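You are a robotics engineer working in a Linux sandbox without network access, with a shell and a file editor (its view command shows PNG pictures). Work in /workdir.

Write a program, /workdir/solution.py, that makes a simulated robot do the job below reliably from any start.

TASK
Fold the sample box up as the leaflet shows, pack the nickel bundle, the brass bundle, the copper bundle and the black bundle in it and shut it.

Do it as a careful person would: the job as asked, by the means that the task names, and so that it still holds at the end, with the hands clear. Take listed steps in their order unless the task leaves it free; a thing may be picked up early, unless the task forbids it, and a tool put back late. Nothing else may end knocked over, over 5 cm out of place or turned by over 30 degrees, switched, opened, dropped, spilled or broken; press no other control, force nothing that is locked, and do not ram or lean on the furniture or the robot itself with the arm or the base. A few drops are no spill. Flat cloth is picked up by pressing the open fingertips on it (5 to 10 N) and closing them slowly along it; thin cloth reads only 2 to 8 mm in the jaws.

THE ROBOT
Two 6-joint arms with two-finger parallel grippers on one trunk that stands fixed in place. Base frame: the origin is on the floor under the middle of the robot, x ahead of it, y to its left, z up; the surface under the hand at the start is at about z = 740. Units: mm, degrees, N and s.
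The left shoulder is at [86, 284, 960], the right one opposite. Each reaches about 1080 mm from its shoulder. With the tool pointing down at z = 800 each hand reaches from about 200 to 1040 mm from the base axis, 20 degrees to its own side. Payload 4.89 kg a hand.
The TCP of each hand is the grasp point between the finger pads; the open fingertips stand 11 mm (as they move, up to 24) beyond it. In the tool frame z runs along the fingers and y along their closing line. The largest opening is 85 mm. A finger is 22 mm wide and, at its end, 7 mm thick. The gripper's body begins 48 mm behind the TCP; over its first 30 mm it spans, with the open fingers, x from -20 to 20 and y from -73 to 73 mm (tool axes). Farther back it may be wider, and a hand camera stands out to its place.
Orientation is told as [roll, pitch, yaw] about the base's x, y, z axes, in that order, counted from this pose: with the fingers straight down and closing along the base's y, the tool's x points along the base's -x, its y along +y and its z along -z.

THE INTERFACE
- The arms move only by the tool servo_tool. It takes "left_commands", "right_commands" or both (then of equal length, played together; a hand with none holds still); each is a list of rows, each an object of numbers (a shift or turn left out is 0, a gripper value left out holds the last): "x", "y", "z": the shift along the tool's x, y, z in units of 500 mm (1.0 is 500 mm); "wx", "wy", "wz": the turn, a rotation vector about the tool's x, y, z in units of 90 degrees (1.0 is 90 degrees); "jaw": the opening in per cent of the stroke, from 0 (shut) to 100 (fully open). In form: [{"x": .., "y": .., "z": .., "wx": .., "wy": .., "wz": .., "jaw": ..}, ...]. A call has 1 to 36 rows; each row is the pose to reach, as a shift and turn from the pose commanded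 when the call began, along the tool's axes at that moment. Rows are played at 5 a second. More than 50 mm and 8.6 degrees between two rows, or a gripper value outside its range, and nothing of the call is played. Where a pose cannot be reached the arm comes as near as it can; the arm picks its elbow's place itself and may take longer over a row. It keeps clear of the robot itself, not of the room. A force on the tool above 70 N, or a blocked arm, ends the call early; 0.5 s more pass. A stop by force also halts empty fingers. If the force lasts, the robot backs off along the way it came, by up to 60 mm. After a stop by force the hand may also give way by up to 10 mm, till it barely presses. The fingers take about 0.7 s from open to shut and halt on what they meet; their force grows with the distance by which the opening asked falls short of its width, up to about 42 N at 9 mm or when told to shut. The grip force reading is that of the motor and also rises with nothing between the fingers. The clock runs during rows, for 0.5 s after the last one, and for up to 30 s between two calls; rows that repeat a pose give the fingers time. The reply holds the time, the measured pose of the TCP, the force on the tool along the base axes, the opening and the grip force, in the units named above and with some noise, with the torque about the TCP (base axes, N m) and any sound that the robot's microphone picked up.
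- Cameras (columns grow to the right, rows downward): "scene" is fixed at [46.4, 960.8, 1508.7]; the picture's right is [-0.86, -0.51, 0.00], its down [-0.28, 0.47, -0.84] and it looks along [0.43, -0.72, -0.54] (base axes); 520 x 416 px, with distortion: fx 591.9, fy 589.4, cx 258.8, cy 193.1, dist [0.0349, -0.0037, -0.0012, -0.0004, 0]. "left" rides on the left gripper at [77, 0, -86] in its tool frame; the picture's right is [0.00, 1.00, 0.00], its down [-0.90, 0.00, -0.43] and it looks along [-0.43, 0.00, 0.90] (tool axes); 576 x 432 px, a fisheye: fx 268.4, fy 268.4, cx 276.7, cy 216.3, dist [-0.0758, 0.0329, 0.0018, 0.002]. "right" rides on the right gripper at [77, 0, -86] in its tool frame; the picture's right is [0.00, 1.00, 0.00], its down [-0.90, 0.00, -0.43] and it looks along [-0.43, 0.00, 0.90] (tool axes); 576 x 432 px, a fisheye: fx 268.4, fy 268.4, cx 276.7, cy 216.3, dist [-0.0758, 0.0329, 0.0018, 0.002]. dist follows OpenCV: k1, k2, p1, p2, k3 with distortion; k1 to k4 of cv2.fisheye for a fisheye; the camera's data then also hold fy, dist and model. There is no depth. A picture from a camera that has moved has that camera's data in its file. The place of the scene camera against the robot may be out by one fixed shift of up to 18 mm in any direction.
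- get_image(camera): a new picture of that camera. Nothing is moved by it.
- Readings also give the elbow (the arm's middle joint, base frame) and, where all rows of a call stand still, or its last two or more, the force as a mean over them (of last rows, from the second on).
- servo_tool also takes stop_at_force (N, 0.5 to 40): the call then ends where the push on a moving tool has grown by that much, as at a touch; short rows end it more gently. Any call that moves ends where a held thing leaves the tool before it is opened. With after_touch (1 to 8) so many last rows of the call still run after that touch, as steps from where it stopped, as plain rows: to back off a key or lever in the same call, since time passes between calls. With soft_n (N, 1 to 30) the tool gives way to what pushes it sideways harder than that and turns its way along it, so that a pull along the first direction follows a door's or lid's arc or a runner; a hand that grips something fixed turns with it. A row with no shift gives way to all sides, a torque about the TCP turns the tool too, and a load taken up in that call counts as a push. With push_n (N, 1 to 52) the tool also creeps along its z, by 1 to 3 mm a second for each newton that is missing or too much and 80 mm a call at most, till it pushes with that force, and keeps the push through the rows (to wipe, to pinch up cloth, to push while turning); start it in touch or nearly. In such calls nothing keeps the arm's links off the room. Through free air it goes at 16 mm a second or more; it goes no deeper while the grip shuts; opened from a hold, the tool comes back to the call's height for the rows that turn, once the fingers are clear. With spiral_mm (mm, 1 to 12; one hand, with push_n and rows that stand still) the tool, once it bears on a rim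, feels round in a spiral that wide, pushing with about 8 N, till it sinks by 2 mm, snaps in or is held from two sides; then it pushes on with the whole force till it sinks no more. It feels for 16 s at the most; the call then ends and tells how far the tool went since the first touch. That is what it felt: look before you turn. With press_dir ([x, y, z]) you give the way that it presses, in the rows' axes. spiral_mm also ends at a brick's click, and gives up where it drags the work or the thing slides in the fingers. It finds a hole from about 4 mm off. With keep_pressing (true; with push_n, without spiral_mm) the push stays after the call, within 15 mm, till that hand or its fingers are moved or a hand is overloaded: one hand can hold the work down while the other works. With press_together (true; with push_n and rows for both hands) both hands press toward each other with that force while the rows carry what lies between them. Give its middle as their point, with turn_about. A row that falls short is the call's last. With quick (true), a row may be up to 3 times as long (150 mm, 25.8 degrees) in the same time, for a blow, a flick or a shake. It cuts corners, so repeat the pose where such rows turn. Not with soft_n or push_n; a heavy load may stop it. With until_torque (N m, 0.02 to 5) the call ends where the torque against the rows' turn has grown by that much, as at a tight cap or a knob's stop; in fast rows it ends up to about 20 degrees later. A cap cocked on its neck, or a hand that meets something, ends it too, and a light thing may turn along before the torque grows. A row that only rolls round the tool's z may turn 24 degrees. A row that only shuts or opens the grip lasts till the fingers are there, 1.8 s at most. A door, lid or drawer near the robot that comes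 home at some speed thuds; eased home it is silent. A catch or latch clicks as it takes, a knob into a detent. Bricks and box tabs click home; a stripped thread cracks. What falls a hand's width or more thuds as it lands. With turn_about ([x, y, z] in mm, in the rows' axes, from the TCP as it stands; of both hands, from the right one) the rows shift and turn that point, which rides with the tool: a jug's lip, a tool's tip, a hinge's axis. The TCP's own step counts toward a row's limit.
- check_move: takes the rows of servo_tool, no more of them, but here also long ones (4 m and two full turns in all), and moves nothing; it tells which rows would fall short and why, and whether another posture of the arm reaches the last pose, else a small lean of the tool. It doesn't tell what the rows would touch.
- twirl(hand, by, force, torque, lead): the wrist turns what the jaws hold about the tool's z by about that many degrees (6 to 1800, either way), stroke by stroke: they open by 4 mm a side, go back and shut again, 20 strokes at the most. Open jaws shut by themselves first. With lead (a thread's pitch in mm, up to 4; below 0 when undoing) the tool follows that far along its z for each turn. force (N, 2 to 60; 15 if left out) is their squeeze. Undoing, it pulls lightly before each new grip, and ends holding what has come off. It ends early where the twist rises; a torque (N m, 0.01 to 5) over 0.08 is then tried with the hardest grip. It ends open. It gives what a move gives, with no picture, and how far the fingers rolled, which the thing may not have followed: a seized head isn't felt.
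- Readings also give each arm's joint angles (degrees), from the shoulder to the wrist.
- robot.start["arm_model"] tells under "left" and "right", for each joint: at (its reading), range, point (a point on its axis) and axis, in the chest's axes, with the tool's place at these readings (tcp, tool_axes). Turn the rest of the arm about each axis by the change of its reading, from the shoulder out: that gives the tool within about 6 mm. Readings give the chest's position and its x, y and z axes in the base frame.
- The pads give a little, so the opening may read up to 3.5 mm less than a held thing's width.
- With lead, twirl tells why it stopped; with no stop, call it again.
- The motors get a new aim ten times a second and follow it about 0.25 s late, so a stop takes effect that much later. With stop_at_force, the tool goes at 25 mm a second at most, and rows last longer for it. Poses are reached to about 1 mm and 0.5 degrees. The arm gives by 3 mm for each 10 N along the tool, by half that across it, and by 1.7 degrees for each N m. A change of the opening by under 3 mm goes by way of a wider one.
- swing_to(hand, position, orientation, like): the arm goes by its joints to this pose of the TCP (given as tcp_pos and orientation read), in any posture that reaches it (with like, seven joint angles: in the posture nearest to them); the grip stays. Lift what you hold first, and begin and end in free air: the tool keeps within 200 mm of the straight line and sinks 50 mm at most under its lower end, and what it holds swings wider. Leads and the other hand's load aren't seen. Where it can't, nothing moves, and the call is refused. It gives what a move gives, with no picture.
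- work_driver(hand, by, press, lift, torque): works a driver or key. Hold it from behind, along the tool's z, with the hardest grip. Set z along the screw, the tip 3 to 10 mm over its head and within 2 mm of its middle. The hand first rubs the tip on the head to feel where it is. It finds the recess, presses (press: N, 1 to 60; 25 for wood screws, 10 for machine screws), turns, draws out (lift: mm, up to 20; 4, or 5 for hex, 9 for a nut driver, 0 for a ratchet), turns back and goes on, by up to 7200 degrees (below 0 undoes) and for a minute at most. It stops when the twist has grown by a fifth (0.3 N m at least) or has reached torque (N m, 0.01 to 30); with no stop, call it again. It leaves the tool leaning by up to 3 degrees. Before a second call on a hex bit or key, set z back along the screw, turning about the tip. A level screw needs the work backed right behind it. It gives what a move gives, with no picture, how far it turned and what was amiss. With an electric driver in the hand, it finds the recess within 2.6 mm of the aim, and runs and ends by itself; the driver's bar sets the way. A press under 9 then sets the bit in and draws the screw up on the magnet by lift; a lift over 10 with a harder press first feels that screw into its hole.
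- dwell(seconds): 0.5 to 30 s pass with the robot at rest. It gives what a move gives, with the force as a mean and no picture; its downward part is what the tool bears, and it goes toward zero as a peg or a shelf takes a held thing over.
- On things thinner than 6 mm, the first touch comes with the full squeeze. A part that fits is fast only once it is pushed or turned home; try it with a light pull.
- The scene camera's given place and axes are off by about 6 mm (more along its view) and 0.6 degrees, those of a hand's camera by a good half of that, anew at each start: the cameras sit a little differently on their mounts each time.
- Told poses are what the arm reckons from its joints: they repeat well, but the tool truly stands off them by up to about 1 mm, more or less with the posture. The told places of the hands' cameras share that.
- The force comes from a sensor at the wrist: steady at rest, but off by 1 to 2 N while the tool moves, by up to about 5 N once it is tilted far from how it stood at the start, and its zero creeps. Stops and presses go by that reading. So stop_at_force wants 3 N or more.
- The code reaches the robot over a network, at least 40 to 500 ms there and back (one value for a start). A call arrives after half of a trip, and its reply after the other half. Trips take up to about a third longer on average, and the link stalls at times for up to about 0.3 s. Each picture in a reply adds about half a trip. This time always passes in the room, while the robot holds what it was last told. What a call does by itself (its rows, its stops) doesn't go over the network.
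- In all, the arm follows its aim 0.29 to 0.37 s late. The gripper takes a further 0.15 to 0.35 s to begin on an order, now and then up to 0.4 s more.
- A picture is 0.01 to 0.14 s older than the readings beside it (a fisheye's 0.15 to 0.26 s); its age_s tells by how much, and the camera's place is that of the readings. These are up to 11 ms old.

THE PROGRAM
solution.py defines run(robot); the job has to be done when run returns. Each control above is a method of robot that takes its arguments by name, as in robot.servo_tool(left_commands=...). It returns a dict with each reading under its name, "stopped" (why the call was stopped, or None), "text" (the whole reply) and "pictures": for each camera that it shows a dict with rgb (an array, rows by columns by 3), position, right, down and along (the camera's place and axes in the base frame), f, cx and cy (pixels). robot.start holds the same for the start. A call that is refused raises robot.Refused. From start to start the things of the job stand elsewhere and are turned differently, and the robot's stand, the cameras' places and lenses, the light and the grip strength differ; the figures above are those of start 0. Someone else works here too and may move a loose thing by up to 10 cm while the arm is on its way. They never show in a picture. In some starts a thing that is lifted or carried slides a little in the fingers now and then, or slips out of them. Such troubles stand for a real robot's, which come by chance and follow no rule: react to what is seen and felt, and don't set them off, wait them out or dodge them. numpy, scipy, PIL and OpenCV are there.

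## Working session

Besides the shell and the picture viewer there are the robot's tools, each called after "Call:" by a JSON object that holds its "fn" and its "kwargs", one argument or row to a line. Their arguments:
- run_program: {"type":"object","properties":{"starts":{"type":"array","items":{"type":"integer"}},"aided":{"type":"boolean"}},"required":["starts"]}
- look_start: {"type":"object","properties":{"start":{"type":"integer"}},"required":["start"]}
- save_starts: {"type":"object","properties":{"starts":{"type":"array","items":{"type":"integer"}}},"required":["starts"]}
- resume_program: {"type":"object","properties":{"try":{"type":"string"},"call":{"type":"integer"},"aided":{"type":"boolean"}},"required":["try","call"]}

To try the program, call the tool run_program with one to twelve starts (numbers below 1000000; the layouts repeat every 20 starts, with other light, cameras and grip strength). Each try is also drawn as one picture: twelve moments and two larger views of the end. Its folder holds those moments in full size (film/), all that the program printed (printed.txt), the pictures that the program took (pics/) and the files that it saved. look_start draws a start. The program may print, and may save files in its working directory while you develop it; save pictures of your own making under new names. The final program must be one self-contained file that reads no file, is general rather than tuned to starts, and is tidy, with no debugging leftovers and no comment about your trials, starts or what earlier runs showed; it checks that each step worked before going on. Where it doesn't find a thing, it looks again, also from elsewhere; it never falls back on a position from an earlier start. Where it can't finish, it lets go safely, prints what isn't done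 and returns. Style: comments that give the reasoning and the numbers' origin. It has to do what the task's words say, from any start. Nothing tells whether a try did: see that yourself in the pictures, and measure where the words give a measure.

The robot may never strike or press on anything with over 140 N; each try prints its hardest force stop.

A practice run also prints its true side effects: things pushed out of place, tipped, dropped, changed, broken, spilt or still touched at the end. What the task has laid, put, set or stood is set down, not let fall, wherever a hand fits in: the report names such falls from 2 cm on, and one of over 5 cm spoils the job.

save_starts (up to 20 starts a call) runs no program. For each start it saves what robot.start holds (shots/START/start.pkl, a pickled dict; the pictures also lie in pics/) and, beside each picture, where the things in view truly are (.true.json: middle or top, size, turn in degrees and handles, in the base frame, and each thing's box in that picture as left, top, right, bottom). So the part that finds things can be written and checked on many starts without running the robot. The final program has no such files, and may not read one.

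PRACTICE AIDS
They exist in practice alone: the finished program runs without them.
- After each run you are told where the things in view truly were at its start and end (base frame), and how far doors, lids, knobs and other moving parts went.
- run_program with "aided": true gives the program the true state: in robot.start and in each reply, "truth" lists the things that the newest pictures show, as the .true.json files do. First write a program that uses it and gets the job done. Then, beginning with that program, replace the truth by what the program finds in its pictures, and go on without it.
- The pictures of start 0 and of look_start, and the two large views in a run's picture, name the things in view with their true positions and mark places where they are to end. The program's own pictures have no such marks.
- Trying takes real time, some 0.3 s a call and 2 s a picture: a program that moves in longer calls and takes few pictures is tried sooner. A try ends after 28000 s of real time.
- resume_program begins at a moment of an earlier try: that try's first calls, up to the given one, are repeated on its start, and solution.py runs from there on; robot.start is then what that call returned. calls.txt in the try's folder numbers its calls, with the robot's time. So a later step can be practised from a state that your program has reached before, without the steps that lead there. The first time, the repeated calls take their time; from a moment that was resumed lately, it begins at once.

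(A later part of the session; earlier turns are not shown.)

```bash
cd /workdir && cat src/c_rig.py src/d_plan.py
```

```text
# ---------------------------------------------------------------------------------------------------
# Moving. A pose is (TCP, tool axes as columns, opening in mm or None to leave the fingers as they are).
# ---------------------------------------------------------------------------------------------------
STROKE = 85.0
REACH = 850.0                   # of a wrist from its arm's axis, with the fingertips up to 250 mm over the table
STIFFNESS = 2.8                 # N for each mm by which an arm is held off its aim
LEVEL = np.diag([-1.0, 1.0, -1.0])  # the tool's axes at orientation [0, 0, 0]


def tool(fingers, camera):
    """Tool axes from the way the fingers point and the side that the camera is on."""
    z = unit(fingers)
    x = unit(np.asarray(camera, float) - z * (z @ np.asarray(camera, float)))
    return np.column_stack([x, np.cross(z, x), z])


def tip_pose(tip, axes, opening=0.0):
    """The pose that puts the middle between the fingertips here.

    The fingers swing on 57.5 mm links, so the tips stand 23.5 mm beyond the TCP shut and 11 mm open.
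    """
    reach = SHUT - 57.2 + np.sqrt(57.5 ** 2 - (opening / 2 - 5.5) ** 2)
    return np.asarray(tip, float) - axes[:, 2] * reach, axes, opening


def camera_pose(eye, camera, tilt):
    """The pose that puts the camera here, on that side of the hand, with the fingers tilted toward it."""
    axes = tool(-UP + np.tan(np.radians(tilt)) * unit(camera), camera)
    return np.asarray(eye, float) - axes @ LENS, axes, 0.0


def shifted(pose, by):
    return (pose[0] + by, *pose[1:])


def line(start, end, step):
    """Rows from one pose to the next, `step` mm and at most 8 degrees apart."""
    twist = Rotation.from_matrix(start[1].T @ end[1]).as_rotvec()
    count = int(max(np.linalg.norm(end[0] - start[0]) / step, np.degrees(np.linalg.norm(twist)) / 8)) + 1
    return [(start[0] + (end[0] - start[0]) * t, start[1] @ Rotation.from_rotvec(twist * t).as_matrix(), end[2])
            for t in np.arange(1, count + 1) / count]


def from_shoulder(hand, point):
    """A point as (ahead, inward) from the upright axis that the arm stands on, at x = 60, y = +-420."""
    return np.stack([point[..., 0] - 60, 420 - SIDE[hand] * point[..., 1]], -1)


def within_reach(hand, pose):
    """Draw a pose toward the arm's axis till the wrist, 242 mm behind the TCP, is no farther out than it can go."""
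    out = from_shoulder(hand, pose[0] - 242 * pose[1][:, 2])
    ahead, inward = unit(out) * max(0, np.linalg.norm(out) - REACH)
    return shifted(pose, [-ahead, SIDE[hand] * inward, 0])


def last_joint(hand, pose):
    """How far the last joint is turned at a pose. The wrist lies 134 mm inward of the arm's plane."""
    position, axes = pose[:2]
    ahead, inward = from_shoulder(hand, position - 242 * axes[:, 2])
    pan = np.degrees(np.arctan2(inward, ahead) - np.arcsin(134 / max(np.hypot(ahead, inward), 200)))
    zero = np.cross([*spoke(90 - SIDE[hand] * pan), 0], axes[:, 2])  # where the tool's x points at a reading of 0
    return np.degrees(np.arctan2(zero @ axes[:, 1], zero @ axes[:, 0]))


def within_roll(hand, pose):
    """Roll the tool just enough to keep the last joint 15 degrees short of its ends, at +-175."""
    angle = last_joint(hand, pose)
    return pose[0], pose[1] @ turn(UP, angle - np.clip(angle, -160, 160)), pose[2]


def tilt_and_heading(hand, pose):
    """Split the tool's axes into a tilt and a heading that the last joint reaches without wrapping round."""
    fingers = pose[1][:, 2]
    tilt = np.cross(-UP, fingers) / np.sinc(np.arccos(min(1.0, -fingers[2])) / np.pi)
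    level = Rotation.from_rotvec(-tilt).as_matrix() @ pose[1] @ LEVEL
    joint = last_joint(hand, pose)
    return tilt, joint + wrap(np.degrees(np.arctan2(level[1, 0], level[0, 0])) - joint)


class Rig:
    """The robot, driven by poses in the base frame."""

    def __init__(self, robot):
        self.robot, self.reading, self.clicks = robot, robot.start, 0
        self.aim = {hand: self.pose(hand) for hand in SIDE}
        self.jaw = dict.fromkeys(SIDE, np.inf)  # the opening last asked for, while the fingers are still held to it
        self.corrections = {hand: np.zeros(6) for hand in SIDE}

    def call(self, control, **arguments):
        try:
            self.reading = getattr(self.robot, control)(**arguments)
        except self.robot.Refused as refusal:
            raise Hitch(f"a move was refused ({refusal})") from refusal
        self.clicks += sum(text.count("click") for text in self.reading["text"].split("\n") if text.startswith("heard"))

    def pose(self, hand):
        axes = Rotation.from_euler("xyz", self.reading[hand + "_orientation"], degrees=True).as_matrix() @ LEVEL
        return np.array(self.reading[hand + "_tcp_pos"], float), axes, None

    def tip(self, hand):
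        position, axes, _ = self.pose(hand)
        return position - tip_pose((0, 0, 0), axes, self.opening(hand))[0]

    def force(self, hand):
        return np.array(self.reading[hand + "_contact_force"], float)

    def opening(self, hand):
        return float(np.clip(self.reading[hand + "_opening"], 0, STROKE))

    def row(self, hand, pose):
        position, axes, _ = self.aim[hand]
        shift = axes.T @ (pose[0] - position) / 500
        twist = Rotation.from_matrix(axes.T @ pose[1]).as_rotvec() / (np.pi / 2)
        row = dict(zip(("x", "y", "z", "wx", "wy", "wz"), map(float, (*shift, *twist))))
        if pose[2] is not None and abs(pose[2] - self.jaw[hand]) > 0.5:
            self.jaw[hand] = pose[2]
            row["jaw"] = float(np.clip(pose[2] / STROKE * 100, 0, 100))
        return row

    def play(self, paths, carrying=False, **options):
        """Play rows for one hand or both. Returns True if they ended at a touch that was asked for."""
        while True:
            count = max(map(len, paths.values()))
            if count == 0:
                return False
            paths = {hand: path + path[-1:] * (count - len(path)) for hand, path in paths.items()}
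            self.call("servo_tool", **options, **{hand + "_commands": [self.row(hand, pose) for pose in path[:36]]
                                                  for hand, path in paths.items()})
            why = self.reading["stopped"]
            for hand, path in paths.items():
                self.aim[hand] = self.pose(hand) if why else (*path[:36][-1][:2], None)
                if "out of reach" in self.reading["text"] and np.linalg.norm(self.pose(hand)[0] - self.aim[hand][0]) > 8:
                    raise Hitch(f"the {hand} hand cannot reach where it has to go")
            if not why:
                paths = {hand: path[36:] for hand, path in paths.items()}
                continue
            # A stop halts the fingers. Those within 3 mm of their aim are not asked again, or they would open wide first.
            self.jaw.update({hand: np.inf for hand in SIDE if abs(self.jaw[hand] - self.opening(hand)) >= 3})
            if "as much as was asked" in why:
                return True
            if carrying or "left the tool" not in why:
                raise Hitch(why)
            # Open fingers that stop pressing on card are taken for a lost load: go on from that row.
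            row = min(int(re.search(r"row (\d+)", why).group(1)), count) - 1
            paths = {hand: line(self.aim[hand], path[row], 10) + path[row + 1:] for hand, path in paths.items()}
            for idle in SIDE.keys() - paths:  # that stop also takes the push off a hand that has no rows
                aim, self.aim[idle] = self.aim[idle], self.pose(idle)
                if np.linalg.norm(aim[0] - self.aim[idle][0]) > 2.5:
                    paths[idle] = line(self.aim[idle], aim, 10)

    def move(self, hand, *poses, step=25, **options):
        rows, last = [], self.aim[hand]
        for pose in poses:
            rows += line(last, pose, step)
            last = pose
        return self.play({hand: rows}, **options)

    def grip(self, hand, opening):
        self.play({hand: [(*self.aim[hand][:2], opening)]})

    def wait(self, seconds):
        self.call("dwell", seconds=seconds)

    def route(self, hand, goal, height, detour):
        """Rows through free air: up till the tips are `height` over the table, across, and down to the goal.

        The way across bulges by `detour` toward the arm's own side, to pass the other hand.
        """
        def raised(pose):
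            return within_reach(hand, shifted(pose, UP * max(0.0, TABLE + height - (pose[0] + SHUT * pose[1][:, 2])[2])))

        start, end = raised(self.aim[hand]), raised(goal)
        (tilt, heading), (end_tilt, end_heading) = tilt_and_heading(hand, start), tilt_and_heading(hand, end)
        degrees = np.hypot(end_heading - heading, np.degrees(np.linalg.norm(end_tilt - tilt)))
        count = int(max((np.linalg.norm(end[0] - start[0]) + 2 * detour) / 44, degrees / 7.8)) + 1
        stops = [start] + [
            (start[0] + (end[0] - start[0]) * t + [0, SIDE[hand] * detour * np.sin(np.pi * t), 0],
             Rotation.from_rotvec(tilt + (end_tilt - tilt) * t).as_matrix()
             @ turn(UP, heading + (end_heading - heading) * t) @ LEVEL, goal[2])
            for t in np.arange(1, count + 1) / count] + [goal]
        rows, last = [], self.aim[hand]
        for pose in stops:
            if not rows or pose is not goal or np.any(goal[0] != end[0]):
                rows += line(last, pose, 48)
            last = pose
        return rows

    def travel(self, goals, height=110, detour=0, **options):
        """Take hands through free air to their goals."""
        self.play({hand: self.route(hand, goal, height, detour) for hand, goal in goals.items()}, **options)
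        for hand in goals:
            # A touch or a press leaves the arm's own aim slightly off ours; in free air the reading tells it.
            if np.linalg.norm(self.pose(hand)[0] - self.aim[hand][0]) > 1.3:
                self.aim[hand] = self.pose(hand)

    def look(self, hand):
        picture = self.robot.get_image(camera=hand)["pictures"][hand]
        return View(picture, hand, {h: self.pose(h) for h in SIDE}, self.opening(hand), self.corrections[hand])


# ---------------------------------------------------------------------------------------------------
# Choosing where the blank should lie
# ---------------------------------------------------------------------------------------------------
def patch(x_from, x_to, y_from, y_to):
    """The rim of a rectangle, as points about 8 mm apart."""
    return rim([(x_from, y_from), (x_to, y_from), (x_to, y_to), (x_from, y_to)])


def rim(outline):
    outline = np.asarray(outline, float)
    return np.vstack([np.linspace(a, b, int(np.linalg.norm(b - a) / 8) + 2)
                      for a, b in zip(outline, np.roll(outline, -1, 0))])


# What the two halves of the folding need, in the box's frame: the patches of table that card or a finger
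# covers (a finger takes 29 mm beyond the edge that it lifts), and where each arm's wrist has to go.
TRAY_NEEDS = {"room": np.vstack([patch(-149, -76, -14, 44), patch(-125, 120, -128, 128), patch(-72, 72, -163, -69),
                                 patch(-14, 14, -189, -160)]),
              "front": [(0, -170), (115, -105), (38, -230), (38, -296)], "rear": [(145, 30), (115, 105), (0, 162)]}
LID_NEEDS = {"room": np.vstack([patch(-137, -72, 168, 214), patch(-122, 108, 100, 225), patch(-60, 60, 240, 276),
                                patch(-14, 14, 276, 305), patch(-100, 80, -72, 100)]),
             "front": [(0, -130)], "rear": [(126, 200), (83, 250), (60, 264), (0, 295), (-40, 350), (-40, 410), (-40, 475)]}


def spare_reach(box, hand, wrists):
    """A wrist meets the trunk nearer than x = 180, and its own arm's base within 280 mm of that arm's axis."""
    wrists = box.point(np.c_[wrists, np.zeros(len(wrists))])
    return min(wrists[:, 0].min() - 180, np.linalg.norm(from_shoulder(hand, wrists), axis=1).min() - 280)


def spare_room(box, bundles, room):
    """The least gap between these points of the table and a bundle."""
    spots = box.point(np.c_[room, np.zeros(len(room))])[:, :2]
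    return min((gap_to_bundle(spots, place).min() for place in bundles.values()), default=99)


def choose_place(box, bundles, needs, hands):
    """The nearest place at which no bundle is in the fingers' way and both arms reach all that they must."""
    def cost(move):
        there, halfway = box.changed(box.place + move), box.changed(box.place + move / 2)
        reach = min(spare_reach(there, hand, needs[role]) for role, hand in hands.items())
        return (np.hypot(*move[:2]) / 20 + abs(move[2]) / 14 + 1.5 * np.any(move) + max(0, 18 - reach) ** 2 / 16
                + max(0, 18 - spare_room(there, bundles, needs["room"])) ** 2 / 16
                + max(0, min(4, now) - spare_room(halfway, bundles, needs["room"])) ** 2 / 12)

    # The blank may already overhang the table's near edge, so it comes 24 mm nearer at the most.
    now = spare_room(box, bundles, needs["room"])
    moves = np.stack(np.meshgrid(np.arange(-24, 49, 12), np.arange(-84, 85, 14), np.arange(-32, 33, 4)), -1)
    return box.place + min(moves.reshape(-1, 3), key=cost)
```

```bash
cd /workdir && sed -n 1,380p src/e_job.py
```

```text
# ---------------------------------------------------------------------------------------------------
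# The job
# ---------------------------------------------------------------------------------------------------
SPRING_BACK = 0.585  # a crease held bent for some seconds comes to rest at this share of that bend
LATCHED = {"front wall": 89, "wall top": 80, "inner wall": 100, "near side": 89, "far side": 89}
# The lid as it stands for packing, as it springs back from half shut and from shut, and shut.
LID_SHAPES = [{"back wall": wall, "lid": lid, "flap": flap}
              for wall, lid, flap in ((46, 10, 53), (50, 40, 60), (52, 52, 60), (88, 92, 88))]
# Each bundle's row in the tray: the X at which it comes down, and the X to which it is then slid to leave room for
# the next. Opening fingers can shove the neighbour to 43 mm from their middle, so the tray is filled from one wall
# to the other, and the second row is far enough in to keep the first clear of the wing that comes down at X = -66.
ROWS = {"nickel": (-41, -41), "brass": (0, -10), "copper": (28, 12), "black": (45, 45)}


class Job:
    def __init__(self, robot):
        self.rig = Rig(robot)
        self.box = self.front = self.rear = None
        self.dazzled = set()        # hands whose camera is too overexposed to show the card
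        self.flanks = list(FLANKS)  # in the order in which the sides are folded
        self.needs = None           # what the folding in hand asks of the box's place
        self.pinned = None          # (hand, Y) while a hand holds the blank down
        self.shapes = [{}]          # other bends that the box may have, where a step can end in several ways
        self.bundles = {}           # where those lie that are still to be packed
        self.lifted, self.packed = set(), []

    def steps(self):
        """The leaflet's steps with the packing before the last, as (what it does, method, arguments)."""
        return [("find the blank and the bundles", self.survey),
                ("fold one side up", self.fold_side, 0),
                ("slide the blank to where there is room", self.make_room, TRAY_NEEDS),
                ("fold the other side up", self.fold_side, 1),
                ("turn the back ears in", self.fold_ears, "back"),
                ("turn the front ears in", self.fold_ears, "front"),
                ("stand the sides upright", self.straighten_sides),
                ("crease the inner wall", self.crease_inner_wall),
                ("raise the front wall", self.raise_front_wall),
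                ("roll the front wall over and latch it", self.latch_front_wall),
                ("slide the box to where there is room", self.make_room, LID_NEEDS),
                ("fold the near wing in", self.fold_wing, "near"),
                ("fold the far wing in", self.fold_wing, "far"),
                ("crease the flap", self.crease_flap),
                ("raise the back wall", self.raise_back_wall),
                *((f"pack the {name} bundle", self.pack, name) for name in BUNDLES),
                ("shut the lid", self.shut_lid),
                ("take the hands away", self.park, *SIDE)]

    def attempt(self, step, *arguments):
        """Do a step. After a hitch: let go, see where everything is by now, and begin the step again."""
        for tries in range(1, 5):
            try:
                if tries > 1 and self.box:
                    self.take_stock()
                    if self.needs:
                        self.make_room(self.needs)
                return step(*arguments)
            except Hitch:
                self.withdraw()
                if tries == 4:
                    raise

    # ----- poses in the box's frame

    def finger(self, tip, fingers=(0, 0, -1), camera=(1, 0, 0), opening=0.0):
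        return tip_pose(self.box.point(tip), tool(self.box.vector(fingers), self.box.vector(camera)), opening)

    def straddle(self, first, second, x=0.0):
        """Open fingers whose tips' inner edges are at two (Y, Z) points, the first nearer the front."""
        first, second = np.asarray(first, float), np.asarray(second, float)
        across = second - first
        return self.finger((x, *(first + second) / 2), (0, across[1], -across[0]), opening=np.linalg.norm(across))

    def outward(self, hand):
        return 1 if hand == self.rear else -1

    def other(self, hand):
        return self.front if hand == self.rear else self.rear

    def headroom(self):
        """The height at which fingertips pass safely over the box as it is now."""
        return max(110, max(face[:, 2].max() for face in self.box.faces()) - TABLE + 40)

    def park(self, *hands):
        goals = {hand: (np.array([380, SIDE[hand] * 520, TABLE + 290]), LEVEL, 0.0) for hand in hands}
        goals = {hand: goal for hand, goal in goals.items() if np.linalg.norm(self.rig.pose(hand)[0] - goal[0]) > 10}
        if goals:
            self.rig.travel(goals, 210)

    # ----- looking

    def overview(self, x):
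        """Both cameras 510 mm over the table, where each sees all of it."""
        self.rig.travel({hand: camera_pose((x, SIDE[hand] * 200, TABLE + 510), (-1, 0, 0), 0) for hand in SIDE}, 250)
        return [self.rig.look(hand) for hand in SIDE]

    def survey(self):
        """Find the flat blank, and use it to calibrate the hand cameras, whose mounts are some 4 mm out."""
        rig = self.rig
        for x in (400, 460, 340):
            views = self.overview(x)
            box, share = max((fit_box([view], Box(search_box(view, Box((420, 0, 90)), 280, range(0, 360, 4))), np.zeros(6))
                              for view in views), key=lambda fit: fit[1])
            if share > 0.6:
                break
        else:
            raise Hitch("the blank is not to be seen")
        self.rear, self.front = ("left", "right") if box.handed < 0 else ("right", "left")
        self.park(self.front)
        fits = {}
        for hand in (self.rear, self.front):
            # Seen with the camera on three sides of the hand, an error of the mount and of the blank part ways.
            own = [view for view in views if view.hand == hand]
            for heading in (75, 0, -75):
                camera = np.array([*spoke(180 + SIDE[hand] * heading), 0])
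                rig.travel({hand: camera_pose(box.point((0, 55, 300)) - 70 * camera, camera, 20)})
                own.append(rig.look(hand))
            fits[hand] = fit_box(own, box, rig.corrections[hand])
            if hand == self.rear:
                self.park(hand)
        self.dazzled = {hand for hand, (_, share) in fits.items() if share < 0.7}
        if len(self.dazzled) == 2:
            raise Hitch("the views of the blank do not agree")
        self.box = fits[self.rear if self.front in self.dazzled else self.front][0]
        self.bundles = self.loose_bundles(views)

    def loose_bundles(self, views, middle=(520, 0), radius=400):
        found = find_bundles([view for view in views if view.hand not in self.dazzled], np.array(middle), radius)
        return {name: place for name, place in found.items() if name not in self.packed and not self.box.holds(place[:2])}

    def take_stock(self, x=400):
        """Look over the whole table again: somebody may have moved the box or a bundle."""
        views = self.overview(x)
        self.locate(min(views, key=lambda view: (view.hand in self.dazzled, abs(view.eye[1] - self.box.place[1]))))
        self.bundles.update(self.loose_bundles(views))
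        self.park(*SIDE)

    def locate(self, view):
        """Update the box's place from a view, searching round if somebody has moved it. Returns whether found.

        In its right place 80 % or more of the box's edges match, in a wrong one seldom more than 40 %.
        """
        box, share = follow_box(view, [self.box.changed(bend=shape) for shape in self.shapes])
        if share > 0.5:
            self.box = box
        return share > 0.5

    def watcher(self, hand):
        """The hand that does this one's looking: itself or, if its camera is dazzled, the other one."""
        if hand not in self.dazzled:
            return hand
        self.park(hand)
        self.unpin()
        return self.other(hand)

    def inspect(self, hand, y):
        """Look down on the box from over a place on its length, and update where it is."""
        watcher = self.watcher(hand)
        for x, further, z in ((-40, 0, 270), (10, 40, 330)):
            eye = self.box.point((x, y + further * self.outward(watcher), z))
            self.rig.travel({watcher: camera_pose(eye, self.box.vector((1, 0, 0)), 15)}, self.headroom())
            view = self.rig.look(watcher)
            if self.locate(view):
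                if watcher != hand:
                    self.stand_back(watcher)
                return view
        raise Hitch("the box is not to be seen")

    def glance(self, hand):
        """A look from where the hand is, just before it touches the box. Returns how far that has been moved."""
        place = self.box.place
        if hand not in self.dazzled:
            self.locate(self.rig.look(hand))
        return np.linalg.norm((self.box.place - place)[:2])

    def measure(self, view, name, low=0, high=112):
        self.box.bend[name] = measure_bend(view, self.box, name, np.arange(low, high + 1, 2))
        return self.box.bend[name]

    # ----- holding the blank down

    def pin(self, hand, y, lean):
        """Press a leaning finger on the blank, then have the other hand look at how it lies.

        The lean keeps the gripper out of the other hand's way. 36 N holds against a 15 N push on an edge.
        """
        rig, other, out = self.rig, self.other(hand), self.outward(hand)

        def at(z):
            return self.finger((0, y, z), (0, -out * lean, -1), (0, out, 0))

        if self.pinned == (hand, y):
            return other
        self.unpin()
        self.stand_back(other)
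        rig.travel({hand: at(110)}, self.headroom())
        if self.glance(hand) > 10:
            raise Hitch("the box was moved while the hand was on its way")
        rig.move(hand, at(60))
        if rig.move(hand, at(11), stop_at_force=6):
            raise Hitch("the holding finger met something on its way down")
        self.pinned, place, pose = (hand, y), self.box.place, at(7)
        rig.move(hand, pose)
        rig.play({hand: [pose] * 6}, push_n=36, keep_pressing=True, press_dir=[float(v) for v in pose[1].T @ -UP])
        rig.aim[hand] = rig.pose(hand)
        if other not in self.dazzled:
            self.inspect(other, y - 105 * out)
        if np.linalg.norm((self.box.place - place)[:2]) > 10:
            raise Hitch("the box was moved before it was held")
        return other

    def unpin(self):
        if self.pinned:
            hand, self.pinned = self.pinned[0], None
            self.rig.move(hand, shifted(self.rig.aim[hand], 20 * UP), step=10)
            self.rig.aim[hand] = self.rig.pose(hand)
            self.rig.move(hand, shifted(self.rig.aim[hand], 100 * UP), step=40)

    def stand_back(self, hand):
        """Get a free hand out of the way, to its own end of the box."""
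        out = self.outward(hand)
        if out * self.box.local(self.rig.tip(hand))[1] < 230:
            tip = self.box.point((0, 280 * out, 220))
            tip[0] = max(tip[0], 400)
            self.rig.travel({hand: tip_pose(tip, LEVEL)}, self.headroom())

    def withdraw(self):
        """Let go of everything and lift both hands clear, the one that holds the blank down last."""
        holder = self.pinned and self.pinned[0]
        for hand in sorted(SIDE, key=lambda h: h == holder):
            with contextlib.suppress(Hitch):
                if hand == holder:
                    self.unpin()
                self.rig.aim[hand] = pose = self.rig.pose(hand)
                if self.rig.opening(hand) > 1.5:
                    self.rig.grip(hand, min(STROKE, self.rig.opening(hand) + 20))
                self.rig.move(hand, shifted(pose, UP * max(0, TABLE + 200 - self.rig.tip(hand)[2])), step=15)

    # ----- folding a panel that lies flat

    def lift_edge(self, hand, edge, out, radius, push, angle):
        """Lift a flat panel's edge by friction, as nothing gets under card that lies on the table.

        The side of the shut fingertips is pressed against the edge and swung up about the crease; a fresh
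        crease takes some 7 N at the edge. Returns how far out from its expected place the edge was met.
        """
        rig = self.rig
        camera = out if out[1] else (1, 0, 0)

        def at(beyond, z):
            return self.finger(edge + out * (beyond + 11) + UP * z, camera=camera)

        def beyond(position):
            return (self.box.local(position) - edge) @ out - 11

        rig.travel({hand: at(7, 110)}, detour=60 if out[0] else 0)
        rig.move(hand, at(7, 28))
        idle, z = rig.force(hand), 0.9  # the tips just miss the table and cover 2 mm of the card's edge
        rig.play({hand: [at(7, h) for h in (23, 18, 13, 8, 5, 3.5, 2.2, z)]}, stop_at_force=5)
        if rig.tip(hand)[2] > TABLE + 2.5:
            raise Hitch("something lies where the finger has to go down")
        depth = -0.7 * push / STIFFNESS
        rig.move(hand, at(depth, z), step=3)
        for _ in range(6):
            felt = (rig.force(hand) - idle) @ self.box.vector(out)
            if felt > push - 1 or depth < -14:
                break
            depth -= (push + 0.5 - felt) / STIFFNESS
            rig.move(hand, at(depth, z), step=2)
        met = beyond(rig.pose(hand)[0])
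        if felt > 2 * push:
            rig.move(hand, at(9, z + 2))
            raise Hitch("the card's edge is not where it was seen")
        if felt < push / 2:
            rig.move(hand, at(7, 20))
            return 0.0  # an earlier try has already lifted it
        swing = radius + depth - met  # a smaller circle than the edge's keeps the push on
        rig.play({hand: [at(met - radius + swing * c, z + swing * s) for c, s in spoke(np.arange(5, angle + 1, 5)).T]})
        return met

    def fold(self, hand, name, along, length, peak, hold, aside=0, lean=0.0, push=14):
        """Bend a panel up to `peak` and hold it there, so that it takes a set.

        Card sticks to the pads, so the fingertip moves along the arc of the place that it touches.
        `aside` and `lean` take the finger toward its own side, away from the holding hand.
        """
        _, hinge, out, _ = PANELS[name]
        out = np.array([*out, 0.0])
        hinge, camera = np.array([hinge[0], hinge[1] + along, 0.0]), out if out[1] else (1, 0, 0)
        met = self.lift_edge(hand, hinge + out * length, out, length, push, 55)

        def at(reach, z, share=1):
            tip = hinge + out * (reach + 11 + met) + [0, aside * share, z]
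            return self.finger(tip, (0, -lean * np.clip(1 - reach / length, 0, 1), -1), camera)

        def on_face(angle, gap=CARD / 2):
            reach, z = (length - 12) * spoke(angle) + gap * spoke(angle - 90)
            return at(reach, z + CARD / 2)

        rows = line(self.rig.aim[hand], at(length + 9, 0.8 * length, 0), 10)
        # Let go, the panel stands at about 28 degrees: high enough to be pushed over from outside.
        rows += line(rows[-1], at(length + 5, 5), 10)
        rows += [at(length * c + CARD / 2, max(4, length * s - 11)) for c, s in spoke(np.arange(15, 91, 7.5)).T]
        if peak > 90:
            rows += [on_face(angle) for angle in np.linspace(97, peak, int((peak - 90) / 8) + 1)]
        self.rig.play({hand: rows})
        self.rig.wait(hold)
        rows = [on_face(angle, 4) for angle in np.linspace(peak, 80, int((peak - 80) / 18) + 2)]
        clear = at(length * max(0.3, spoke(peak * SPRING_BACK)[0]) + 6, length - 12)
        rows += line(rows[-1], clear, 15)
        self.rig.play({hand: line(self.rig.aim[hand], rows[0], 15)[:-1] + rows + line(clear, shifted(clear, 80 * UP), 25)})
        self.box.bend[name] = peak * SPRING_BACK

    def crease(self, hand, name, rest, look_from, **how):
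        """Fold a panel so that it stays at `rest`, and look whether it does."""
        self.fold(hand, name, peak=rest / SPRING_BACK + 4, **how)  # the arm gives by about 4 degrees
        if self.measure(self.inspect(hand, look_from), name) < rest - 14:
            raise Hitch(f"the {name} does not stay folded")

    # ----- the tray

    def fold_side(self, which):
        """The near side comes first, as no bundle lies there, unless it is too near the robot to be reached."""
        if which == 0:
            self.flanks = list(FLANKS)[::1 if spare_reach(self.box, self.rear, [(139, 30)]) > 0 else -1]
        hand = self.pin(self.front, -25, 0.65)
        self.crease(hand, f"{self.flanks[which]} side", 78, 80, along=0, length=43.5, hold=5, aside=30)

    def make_room(self, needs):
        """Slide the box, by the side that was folded first, to where the bundles and the trunk are out of the way."""
        self.needs, hand, rig = needs, self.rear, self.rig
        goal = choose_place(self.box, self.bundles, needs, {"front": self.front, "rear": self.rear})
        if np.all(goal == self.box.place):
            return
        self.unpin()
        self.stand_back(self.front)
        x = FLANKS[self.flanks[0]] * (76.5 + 24 * spoke(self.box.bend[f"{self.flanks[0]} side"])[0])

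        def at(z, opening):
            return self.finger((x, 0, z), camera=(0, 1, 0), opening=opening)

        rig.travel({hand: at(110, 36)})
        rig.move(hand, at(55, 36))
        if rig.move(hand, at(20, 36), stop_at_force=5):
            raise Hitch("the fingers met the side instead of passing it")
        rig.grip(hand, 0)
        if rig.opening(hand) < 0.8:
            raise Hitch("the fingers missed the side")
        start, rows = self.box.place, []
        for place in np.linspace(start, goal, int(np.linalg.norm(goal - start) / 3) + 2):
            self.box = self.box.changed(place)
            rows.append(at(20, 0))
        rig.play({hand: rows})
        rig.grip(hand, 30)
        rig.move(hand, at(110, 30))
        self.inspect(hand, 60)
        if np.linalg.norm(self.box.place - goal) > 10:
            raise Hitch("the box did not slide as far as it had to")

    def fold_ears(self, end):
        """Swing both ears of one end round by 155 degrees, from which they spring back to square."""
        way = 1 if end == "back" else -1
        hand = self.pin(self.front, -25, 0.65) if end == "back" else self.pin(self.rear, 25, 0.6)
        for flank, sign in FLANKS.items():
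            def at(angle, gap=0, z=None):
                # The finger bears on the ear 38 mm from its crease. It thickens upward, so it starts with its
                # flat side on the near ear, and leans outward on the far one, where the arm has room for that.
                normal = spoke(angle)
                spot = [79.5, 66] + 38 * spoke(angle + 90) + normal * (CARD / 2 + gap)
                if flank == "near" and angle < 90:
                    x, y = spot + 11 * normal
                    return self.finger((x, way * y, z or 20), camera=(normal[0], way * normal[1], 0))
                x, y = spot + [np.clip(28 * normal[0], -7, 7), 11]
                lean = max(0, normal[0])
                return self.finger((sign * x, way * y, z or 20 - 10 * lean), (-sign * 0.36 * lean, 0, -1), (0, way, 0))

            if self.box.bend[f"{flank} {end} ear"] < 45:
                self.rig.travel({hand: at(0, 18, 110)}, detour=40)
                self.rig.move(hand, at(0, 18), at(0, 4), *(at(angle) for angle in range(0, 161, 8)))
                self.rig.wait(3)
                self.rig.move(hand, *(at(angle, 3) for angle in range(160, 69, -15)), at(70, 3, 100))
```

```bash
cd /workdir && sed -n 381,740p src/e_job.py
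```

```text
                self.box.bend.update({f"{flank} {end} ear": 88, f"{flank} side": 68})
        view = self.inspect(hand, 80 * way)
        for flank in FLANKS:
            self.measure(view, f"{flank} side", 40)
        for name in (f"{flank} {end} ear" for flank in FLANKS):
            # Turned in, an ear hides in front of other card; all that shows is whether it still sticks out.
            self.box.bend[name] = measure_bend(view, self.box, name, [10, 88, 88])
        if min(self.box.bend[f"{flank} {end} ear"] for flank in FLANKS) < 45:
            raise Hitch(f"a {end} ear still sticks out")

    def straighten_sides(self):
        """Bending the ears has opened the sides to 68 degrees, which lifts the ears too high for the front wall."""
        hand = self.pin(self.rear, 25, 0.6)
        for flank, sign in FLANKS.items():
            def at(x, z):
                return self.finger((sign * (x + 7), -30, z), camera=(0, -1, 0))

            self.rig.travel({hand: at(108, 110)}, detour=40)
            self.rig.move(hand, at(108, 29), at(92, 29))
            # The finger thickens upward, so with its tip here the side stands at 91 degrees, on its ears.
            self.rig.move(hand, at(79, 29), step=5)
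            self.rig.wait(1)
            self.rig.move(hand, at(100, 29), at(100, 110), step=20)
        view = self.inspect(hand, -80)
        if min(self.measure(view, f"{flank} side", 40) for flank in FLANKS) < 72:
            raise Hitch("the sides still lean out")

    def crease_inner_wall(self):
        """Hook the inner wall over while the front wall still lies on the table to bear the push.

        Once the front wall stands, a push on the inner wall would only bend the front wall's crease.
        """
        hand = self.pin(self.rear, 25, 0.6)

        def at(y, z):
            return self.finger((0, y - 11, z), camera=(0, -1, 0))

        self.lift_edge(hand, np.array([0, -160, 0]), np.array([0, -1, 0]), 46, 13, 45)
        # A few mm inside the edge's arc all the way, which keeps the front wall pressed flat.
        arc = ((-138, 33), (-128, 35), (-118, 36), (-108, 35), (-98, 30), (-91, 23), (-87, 15))
        self.rig.move(hand, *(at(y, z) for y, z in arc), step=4)
        self.rig.wait(4)
        self.rig.move(hand, at(-100, 35), at(-135, 45), at(-135, 110), step=12)
        self.box.bend.update({"wall top": 8, "inner wall": 85})
        if self.measure(self.inspect(hand, -80), "inner wall") < 65:
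            raise Hitch("the inner wall does not stay folded")

    def raise_front_wall(self):
        hand = self.pin(self.rear, 25, 0.6)
        self.fold(hand, "front wall", 0, 51.5, 90, 4, push=12)
        if self.measure(self.inspect(hand, -80), "front wall", 0, 70) < 35:
            raise Hitch("the front wall does not stay up")

    def latch_front_wall(self):
        """Squeeze the inner wall down over the ears, then press on the wall's top till the tabs click home."""
        rig, hand, presser = self.rig, self.pin(self.rear, 25, 0.6), self.rear

        # One fingertip backs the front wall, the other bears on the inner wall. Listed are the backing tip's height,
        # the hand's tilt and the opening. A change of the opening can overshoot by 12 mm and let the inner wall
        # escape, so the first one pushes the front wall up with the other finger still 7 mm over the inner wall,
        # and the next waits till that has dipped by 50 degrees. From there the tip follows it 30 mm from its crease.
        squeeze = [self.straddle((-70.5, z), (-70.5, z) + opening * spoke(tilt), 38)
                   for z, tilt, opening in ((44, 50, 25), (37, 40, 25), (33, 30, 25), (30, 19, 25), (25, 7, 25),
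                                            (21, 7, 19.7), (19, 4, 14.7), (18, 0, 10))]
        agape = (*squeeze[0][:2], 75)
        outside = shifted(agape, self.box.vector((0, -22, -5)))
        rig.travel({hand: shifted(outside, 25 * UP)})
        rig.move(hand, outside, agape, step=8)
        for done, pose in enumerate(squeeze, 1):
            rig.move(hand, pose, step=4)
            if rig.opening(hand) > pose[2] + 13:
                break  # the inner wall has slipped off the fingertip and stands edgewise between the fingers
        else:
            rig.grip(hand, 0)
        # Front wall, ear and inner wall make three layers between the fingers.
        if not (6 < rig.opening(hand) < 19 and self.press_tabs_home(hand, presser)):
            rig.move(hand, *squeeze[:done][::-1], step=5)  # out as it came in, or it hooks
            rig.grip(hand, 75)
            rig.move(hand, outside, step=8)
            raise Hitch("the tabs did not click into their slots")
        rig.grip(hand, 25)
        rig.move(hand, shifted(rig.aim[hand], 90 * UP), step=20)
        self.stand_back(hand)
        self.box.bend.update(LATCHED)
        if self.measure(self.inspect(presser, 30), "front wall", 30, 92) < 72:
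            raise Hitch("the front wall has come undone")
        self.box.bend.update(LATCHED)

    def press_tabs_home(self, pincher, presser):
        """Press the pinched inner wall down its last 3 mm. Returns whether the tabs clicked.

        Bending the 7 mm strip on top takes some 35 N. The pinch holds the tabs over their slots but also
        brakes the wall, so it pulls downward and is slackened step by step, which sweeps the tabs across the slots.
        """
        def on_top(z):
            # The tips' lowest edge is put so that the ridge, at Y = -62, meets the middle of the rear one.
            position, axes, _ = within_roll(presser, self.finger((-55.5, -64.7, z), (0.3, -0.3, -1), (-1, 0, 0)))
            return position - 11 * axes[:, 0], axes, 0

        rig, clicks, pinch = self.rig, self.rig.clicks, self.rig.aim[pincher]
        self.unpin()
        rig.travel({presser: on_top(100)})
        rig.move(presser, on_top(57))
        rig.move(presser, on_top(41), step=3, stop_at_force=5)
        touch = rig.aim[presser]
        for depth in (17, 19, 21):
            rig.move(presser, shifted(touch, -depth * UP), step=2)
            for opening in (4.4, 7.6, 11):
                if rig.clicks == clicks:
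                    rig.play({pincher: [(pinch[0] - 5 * UP, pinch[1], opening)] * 4})
            if rig.clicks > clicks:
                break
            slipped_off = rig.pose(presser)[0][2] < touch[0][2] - 6
            touch = shifted(touch, self.box.vector((0, -2 if slipped_off else 1, 0)))
            rig.move(presser, touch, step=4)
            rig.move(pincher, (*pinch[:2], 0))
        rig.move(presser, touch, step=4)
        rig.move(presser, shifted(touch, 30 * UP), shifted(touch, self.box.vector((0, 100, 70))), step=15)
        return rig.clicks > clicks

    # ----- the lid

    def fold_wing(self, flank):
        """A wing has to stand a little past square to enter the tray."""
        hand = self.pin(self.front, 155, 0.5)
        self.crease(hand, f"{flank} wing", 95, 230, along=182, length=35.5, hold=5, aside=18, lean=0.25, push=15)

    def crease_flap(self):
        """The flap is only started: its spring against the front wall is what keeps the lid shut."""
        hand = self.pin(self.front, 155, 0.5)
        self.crease(hand, "flap", 56, 230, along=0, length=36, hold=0.5, push=15)

    def on_lid(self, wall, lid, distance, gap=0):
        """(Y, Z) of a point on the lid's outside, that far from its crease, at these two bends."""
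        return ([69, CARD / 2] + 43 * spoke(wall) + distance * spoke(wall + lid)
                + (CARD / 2 + gap) * spoke(wall + lid - 90))

    def raise_back_wall(self):
        """Swing the lid up by a wing till a finger fits under it, then push it upright."""
        rig, hand, self.needs = self.rig, self.pin(self.front, -10, 0.5), None
        if self.box.bend["back wall"] < 20:
            # The fingers lean with the wing, at 95 degrees, or their grip would set it square.
            fingers, spot = -unit([0.09, 1, 1]), np.array([-70.3, 188 - 69, 20])  # from the back wall's crease

            def on_wing(angle, opening, back=0):
                swing = turn((1, 0, 0), angle)
                tip = [0, 69, CARD / 2] + swing @ (spot - back * fingers)
                return (*self.finger(tip, swing @ fingers, swing @ [0, 1, 0])[:2], opening)

            rig.travel({hand: on_wing(0, 25, 45)}, 80)
            rig.move(hand, on_wing(0, 25), step=15)
            rig.grip(hand, 0)
            if rig.opening(hand) < 0.8:
                raise Hitch("the fingers missed the wing")
            rig.play({hand: [on_wing(angle, 0) for angle in range(3, 61, 3)]})
            rig.wait(2)
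            rig.play({hand: [on_wing(angle, 0) for angle in range(55, 29, -5)]})
            rig.grip(hand, 25)
            rig.move(hand, on_wing(30, 25, 60), shifted(on_wing(30, 0, 60), self.box.vector((0, 120, 20))), step=20)
            self.box.bend.update({"back wall": 26, "far wing": 94})

        def under(wall, lid, distance):
            # The finger leans back by 35 degrees, so that only its tip's edge touches the lid.
            return self.finger((-50, *self.on_lid(wall, lid, distance) + 11 * spoke(-35)), (0, *-spoke(55)), (0, *spoke(-35)))

        rig.travel({hand: under(22, 0, 155)}, 0)
        rig.move(hand, under(22, 0, 115))
        rig.move(hand, under(40, 0, 112), under(60, 0, 105), under(80, 0, 100), under(90, 3, 100), under(90, 25, 100), step=10)
        rig.wait(4)
        rig.move(hand, under(80, 10, 100), under(45, 5, 100), shifted(under(45, 5, 100), self.box.vector((0, 70, 0))), step=15)
        self.park(hand)
        self.unpin()
        self.box.bend.update(LID_SHAPES[0])
        if self.measure(self.inspect(self.front, -20), "back wall", 0, 70) < 34:
            raise Hitch("the back wall does not stay up")

    # ----- packing

    def over(self, hand, place, z, opening=38):
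        """Fingers across a bundle. The camera goes on the robot's side of the hand, away from the leaflet."""
        along = np.array([*spoke(place[2]), 0])
        camera = along * np.sign(along @ [-1, 0.35 * SIDE[hand], 0] or 1)
        return (*tip_pose((*place[:2], TABLE + z), tool(-UP, camera), BUNDLE[1])[:2], opening)

    def fetcher(self, place):
        """The front hand packs, as the lid is not in its way, unless the bundle is out of its reach."""
        return self.front if np.linalg.norm(from_shoulder(self.front, place)) < REACH else self.rear

    def hover(self, hand, place, opening=38):
        self.park(self.other(hand))
        pose = within_reach(hand, self.over(hand, place, 130, opening))
        self.rig.travel({hand: pose}, self.headroom() if np.linalg.norm(pose[0] - self.rig.aim[hand][0]) > 30 else 0)

    def find(self, name):
        """Hover over a bundle and return where it lies just now."""
        for search in range(5):
            if name not in self.bundles:
                self.take_stock((400, 470, 340, 540, 400)[search])
            if name in self.bundles:
                place = self.bundles.pop(name)
                hand = self.watcher(self.fetcher(place))
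                self.hover(hand, place)
                seen = self.loose_bundles([self.rig.look(hand)], place, 130).get(name)
                if seen is not None:
                    self.bundles[name] = seen
                    if np.linalg.norm((seen - place)[:2]) < 25:
                        return seen
        raise Hitch(f"the {name} bundle is not to be seen")

    def in_tray(self, hand, name):
        """Where this bundle lies in the tray, or None. Those packed before it are told from it by their rows."""
        places = bundles_in_tray(self.inspect(hand, -10), self.box)
        rows = [self.box.point((ROWS[each][1], 0, 0))[:2] for each in (*self.packed, name)]
        apart = np.reshape([np.sum((place[:2] - row) ** 2) for place in places for row in rows], (len(places), len(rows)))
        return next((places[number] for number, row in zip(*linear_sum_assignment(apart)) if row == len(self.packed)), None)

    def in_row(self, name, place, askew=90):
        off = self.box.local([*place[:2], TABLE])[:2] - (ROWS[name][1], 2)
        return np.all(abs(off) < (11, 17)) and abs(wrap(2 * (place[2] - self.box.place[2]))) <= 2 * askew

    def pack(self, name):
        """Lay a bundle in its row. One that has slipped from the fingers is looked for in the tray first."""
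        place = self.in_tray(self.front, name) if name in self.lifted else None
        if place is None or not self.in_row(name, place, askew=15):
            place = self.find(name) if place is None else place
            hand = self.fetcher(place)
            self.carry_in(hand, name, place)
            place = self.in_tray(hand, name)
            if place is None or not self.in_row(name, place):
                raise Hitch(f"the {name} bundle does not lie in its row")
        self.bundles.pop(name, None)
        self.packed.append(name)

    def carry_in(self, hand, name, place):
        rig = self.rig
        floor, opening = (CARD, 27) if self.box.holds(place[:2]) else (0, 38)
        self.hover(hand, place, opening)
        rig.move(hand, self.over(hand, place, 55 if floor else 32, opening))
        if rig.move(hand, self.over(hand, place, floor + 7.5, opening), stop_at_force=6):
            raise Hitch(f"a finger came down on something at the {name} bundle")
        rig.grip(hand, 0)
        if not 12 < rig.opening(hand) < 21:
            raise Hitch(f"the {name} bundle is not between the fingers")
        self.lifted.add(name)
        way = [self.over(hand, place, z, 0) for z in (floor + 20, 75)]
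        x, y, z = self.box.local(way[-1][0])
        if y > 20 and not floor:  # round the raised lid, with room for the gripper's 73 mm beside its 72
            way += [(self.box.point((np.copysign(max(abs(x), 175), x), to, z)), way[-1][1], 0) for to in (y, -10)]
        try:
            rig.move(hand, *way, carrying=True)
            self.lay_in_row(hand, name)
        except Hitch:
            if rig.opening(hand) > 12:  # still held: put it back rather than let it fall
                rig.travel({hand: way[-1]}, 75, carrying=True)
                rig.move(hand, *way[::-1], carrying=True)
                rig.move(hand, self.over(hand, place, floor + 5, 0), step=5, stop_at_force=4)
            raise

    def lay_in_row(self, hand, name):
        """Lower the held bundle till it is felt to lie on the tray's floor, and let go."""
        rig, (entry, row) = self.rig, ROWS[name]

        def at(x, z, opening=0):
            return (*self.finger((x, 3, z), camera=(0, -1, 0), opening=BUNDLE[1])[:2], opening)

        def lower(x, z):
            rig.move(hand, at(x, z), step=5, stop_at_force=4, carrying=True)
            if rig.tip(hand)[2] > TABLE + 25:  # it is 10.5 on the floor, 28.5 on another bundle
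                raise Hitch(f"the {name} bundle does not go down into its row")

        rig.travel({hand: at(entry, 100)}, 75, carrying=True)
        self.glance(hand)
        rig.move(hand, at(entry, 100), at(entry, 64), carrying=True)
        if entry != row:
            lower(entry, 13.5)
            rig.move(hand, *(shifted(rig.aim[hand], self.box.vector((to - entry, 0, 1))) for to in (row - 2, row)),
                     step=5, carrying=True)
        lower(row, 7)
        if rig.opening(hand) < 12:
            raise Hitch(f"the {name} bundle has slipped out of the fingers")
        rig.grip(hand, 21.5)
        rig.move(hand, at(row, 130, 21.5), step=20)

    def span(self, wall, lid, distance=62, slope=None, gap=0):
        """One fingertip on the lid. The other trails 75 mm behind it, down a slope or else 2 mm off the back wall."""
        first = self.on_lid(wall, lid, distance, gap)
        slope = slope or np.degrees(np.arccos((72.5 - first[0]) / 75))
        return self.straddle(first, first + 75 * spoke(-slope), -45)

    def shut_lid(self):
        """Bring the lid down with the rear hand, while the front one keeps the box from sliding and tucks the flap in."""
        rig, hand, guide = self.rig, self.rear, self.front
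        self.park(hand)
        self.inspect(guide, -10)
        self.shapes = LID_SHAPES

        def at_wall(gap, z):
            return self.finger((-35, -80.5 - gap, z), (0, 0.45, -1), (0, -1, 0))

        # The wings catch on the back ears if the lid passes 55 degrees before the back wall is up. So a lid that is
        # bent from an earlier try is pushed near its crease, by a finger that drags it away from there.
        if self.box.bend["lid"] < 25:
            way = ((42, 8, 95, 55, 25), (46, 10, 95, 55), (70, 12, 95, 55), (88, 20, 95, 52), (89, 40, 90, 45), (89, 55, 70, 42))
        else:
            way = ((45, 40, 18, 28, 25), (50, 45, 14, 28, 5), (70, 50, 24, 30, 4), (89, 53, 42, 34, 2))
        behind = shifted(self.span(*way[0]), self.box.vector((0, 30, 30)))
        rig.travel({guide: at_wall(25, 60), hand: behind}, self.headroom())
        rig.move(guide, at_wall(10, 16), at_wall(0, 16), step=8)
        try:
            if rig.move(hand, *(self.span(*pose) for pose in (*way, (89, 65), (89, 72))), step=5, stop_at_force=20):
                raise Hitch("the lid meets something on its way down")
            rig.move(guide, at_wall(25, 20), step=10)
            self.tuck_flap(hand, guide)
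            rig.move(hand, self.span(89, 90), self.span(89, 97), step=2)  # past square, as the arm gives
            if rig.tip(hand)[2] < TABLE + 30:  # 23 with the lid down, 36 with its flap on top of the wall
                rig.wait(8)
        finally:
            # The hand leaves backward, so that a lid that springs up cannot get between the fingers.
            rig.move(hand, shifted(rig.aim[hand], self.box.vector((0, 8, 22))), step=4)
            rig.move(hand, behind, step=20)
        self.stand_back(guide)
        # Seen from behind, a lid that has risen by 5 degrees or more shows beyond the front wall.
        if self.measure(self.inspect(hand, 190), "lid", 0, 92) < 82:
            raise Hitch("the lid does not stay shut")

    def tuck_flap(self, hand, guide):
        """Take the flap by its very edge, push it 5 mm past the inner wall's face at Y = -60, and lower the lid."""
        def on_flap(y, z):
            return self.finger((0, y - 10.8, z - 3.8), (0, 0.18, -1), (0, -1, 0))

        rig = self.rig
        rig.move(guide, on_flap(-105, 60), on_flap(-90, 60), step=8)
        # The lid gives way a little, so that the flap's edge clears the wall.
        tuck = ((-86, 59.5, 72), (-82, 59, 72), (-79, 57.5, 71.5), (-76, 56, 71), (-72.5, 54, 70.5), (-69, 52.5, 70),
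                (-65.5, 51.5, 69.5), (-62, 50.5, 69), (-59, 50.5, 69), (-55.5, 50.5, 69))
        rig.play({guide: [on_flap(y, z) for y, z, _ in tuck], hand: [self.span(89, lid) for *_, lid in tuck]})
        rig.move(hand, self.span(89, 73), self.span(89, 82), step=1.5)
        # The push stays on while the finger draws back, so a lid that has caught on it drops before the flap is free.
        rig.play({guide: [on_flap(y, 50.5) for y in np.linspace(-56, -63, 8)],
                  hand: [self.span(89, lid) for lid in np.linspace(83, 86, 8)]})
        rig.move(guide, on_flap(-80, 53), on_flap(-120, 100), step=8)


def run(robot):
    job = Job(robot)
    steps = job.steps()
    for index, (what, *step) in enumerate(steps):
        try:
            job.attempt(*step)
        except Hitch as hitch:
            print(f"Could not {what}: {hitch}. Not done:", "; ".join(later[0] for later in steps[index:]))
            return
```

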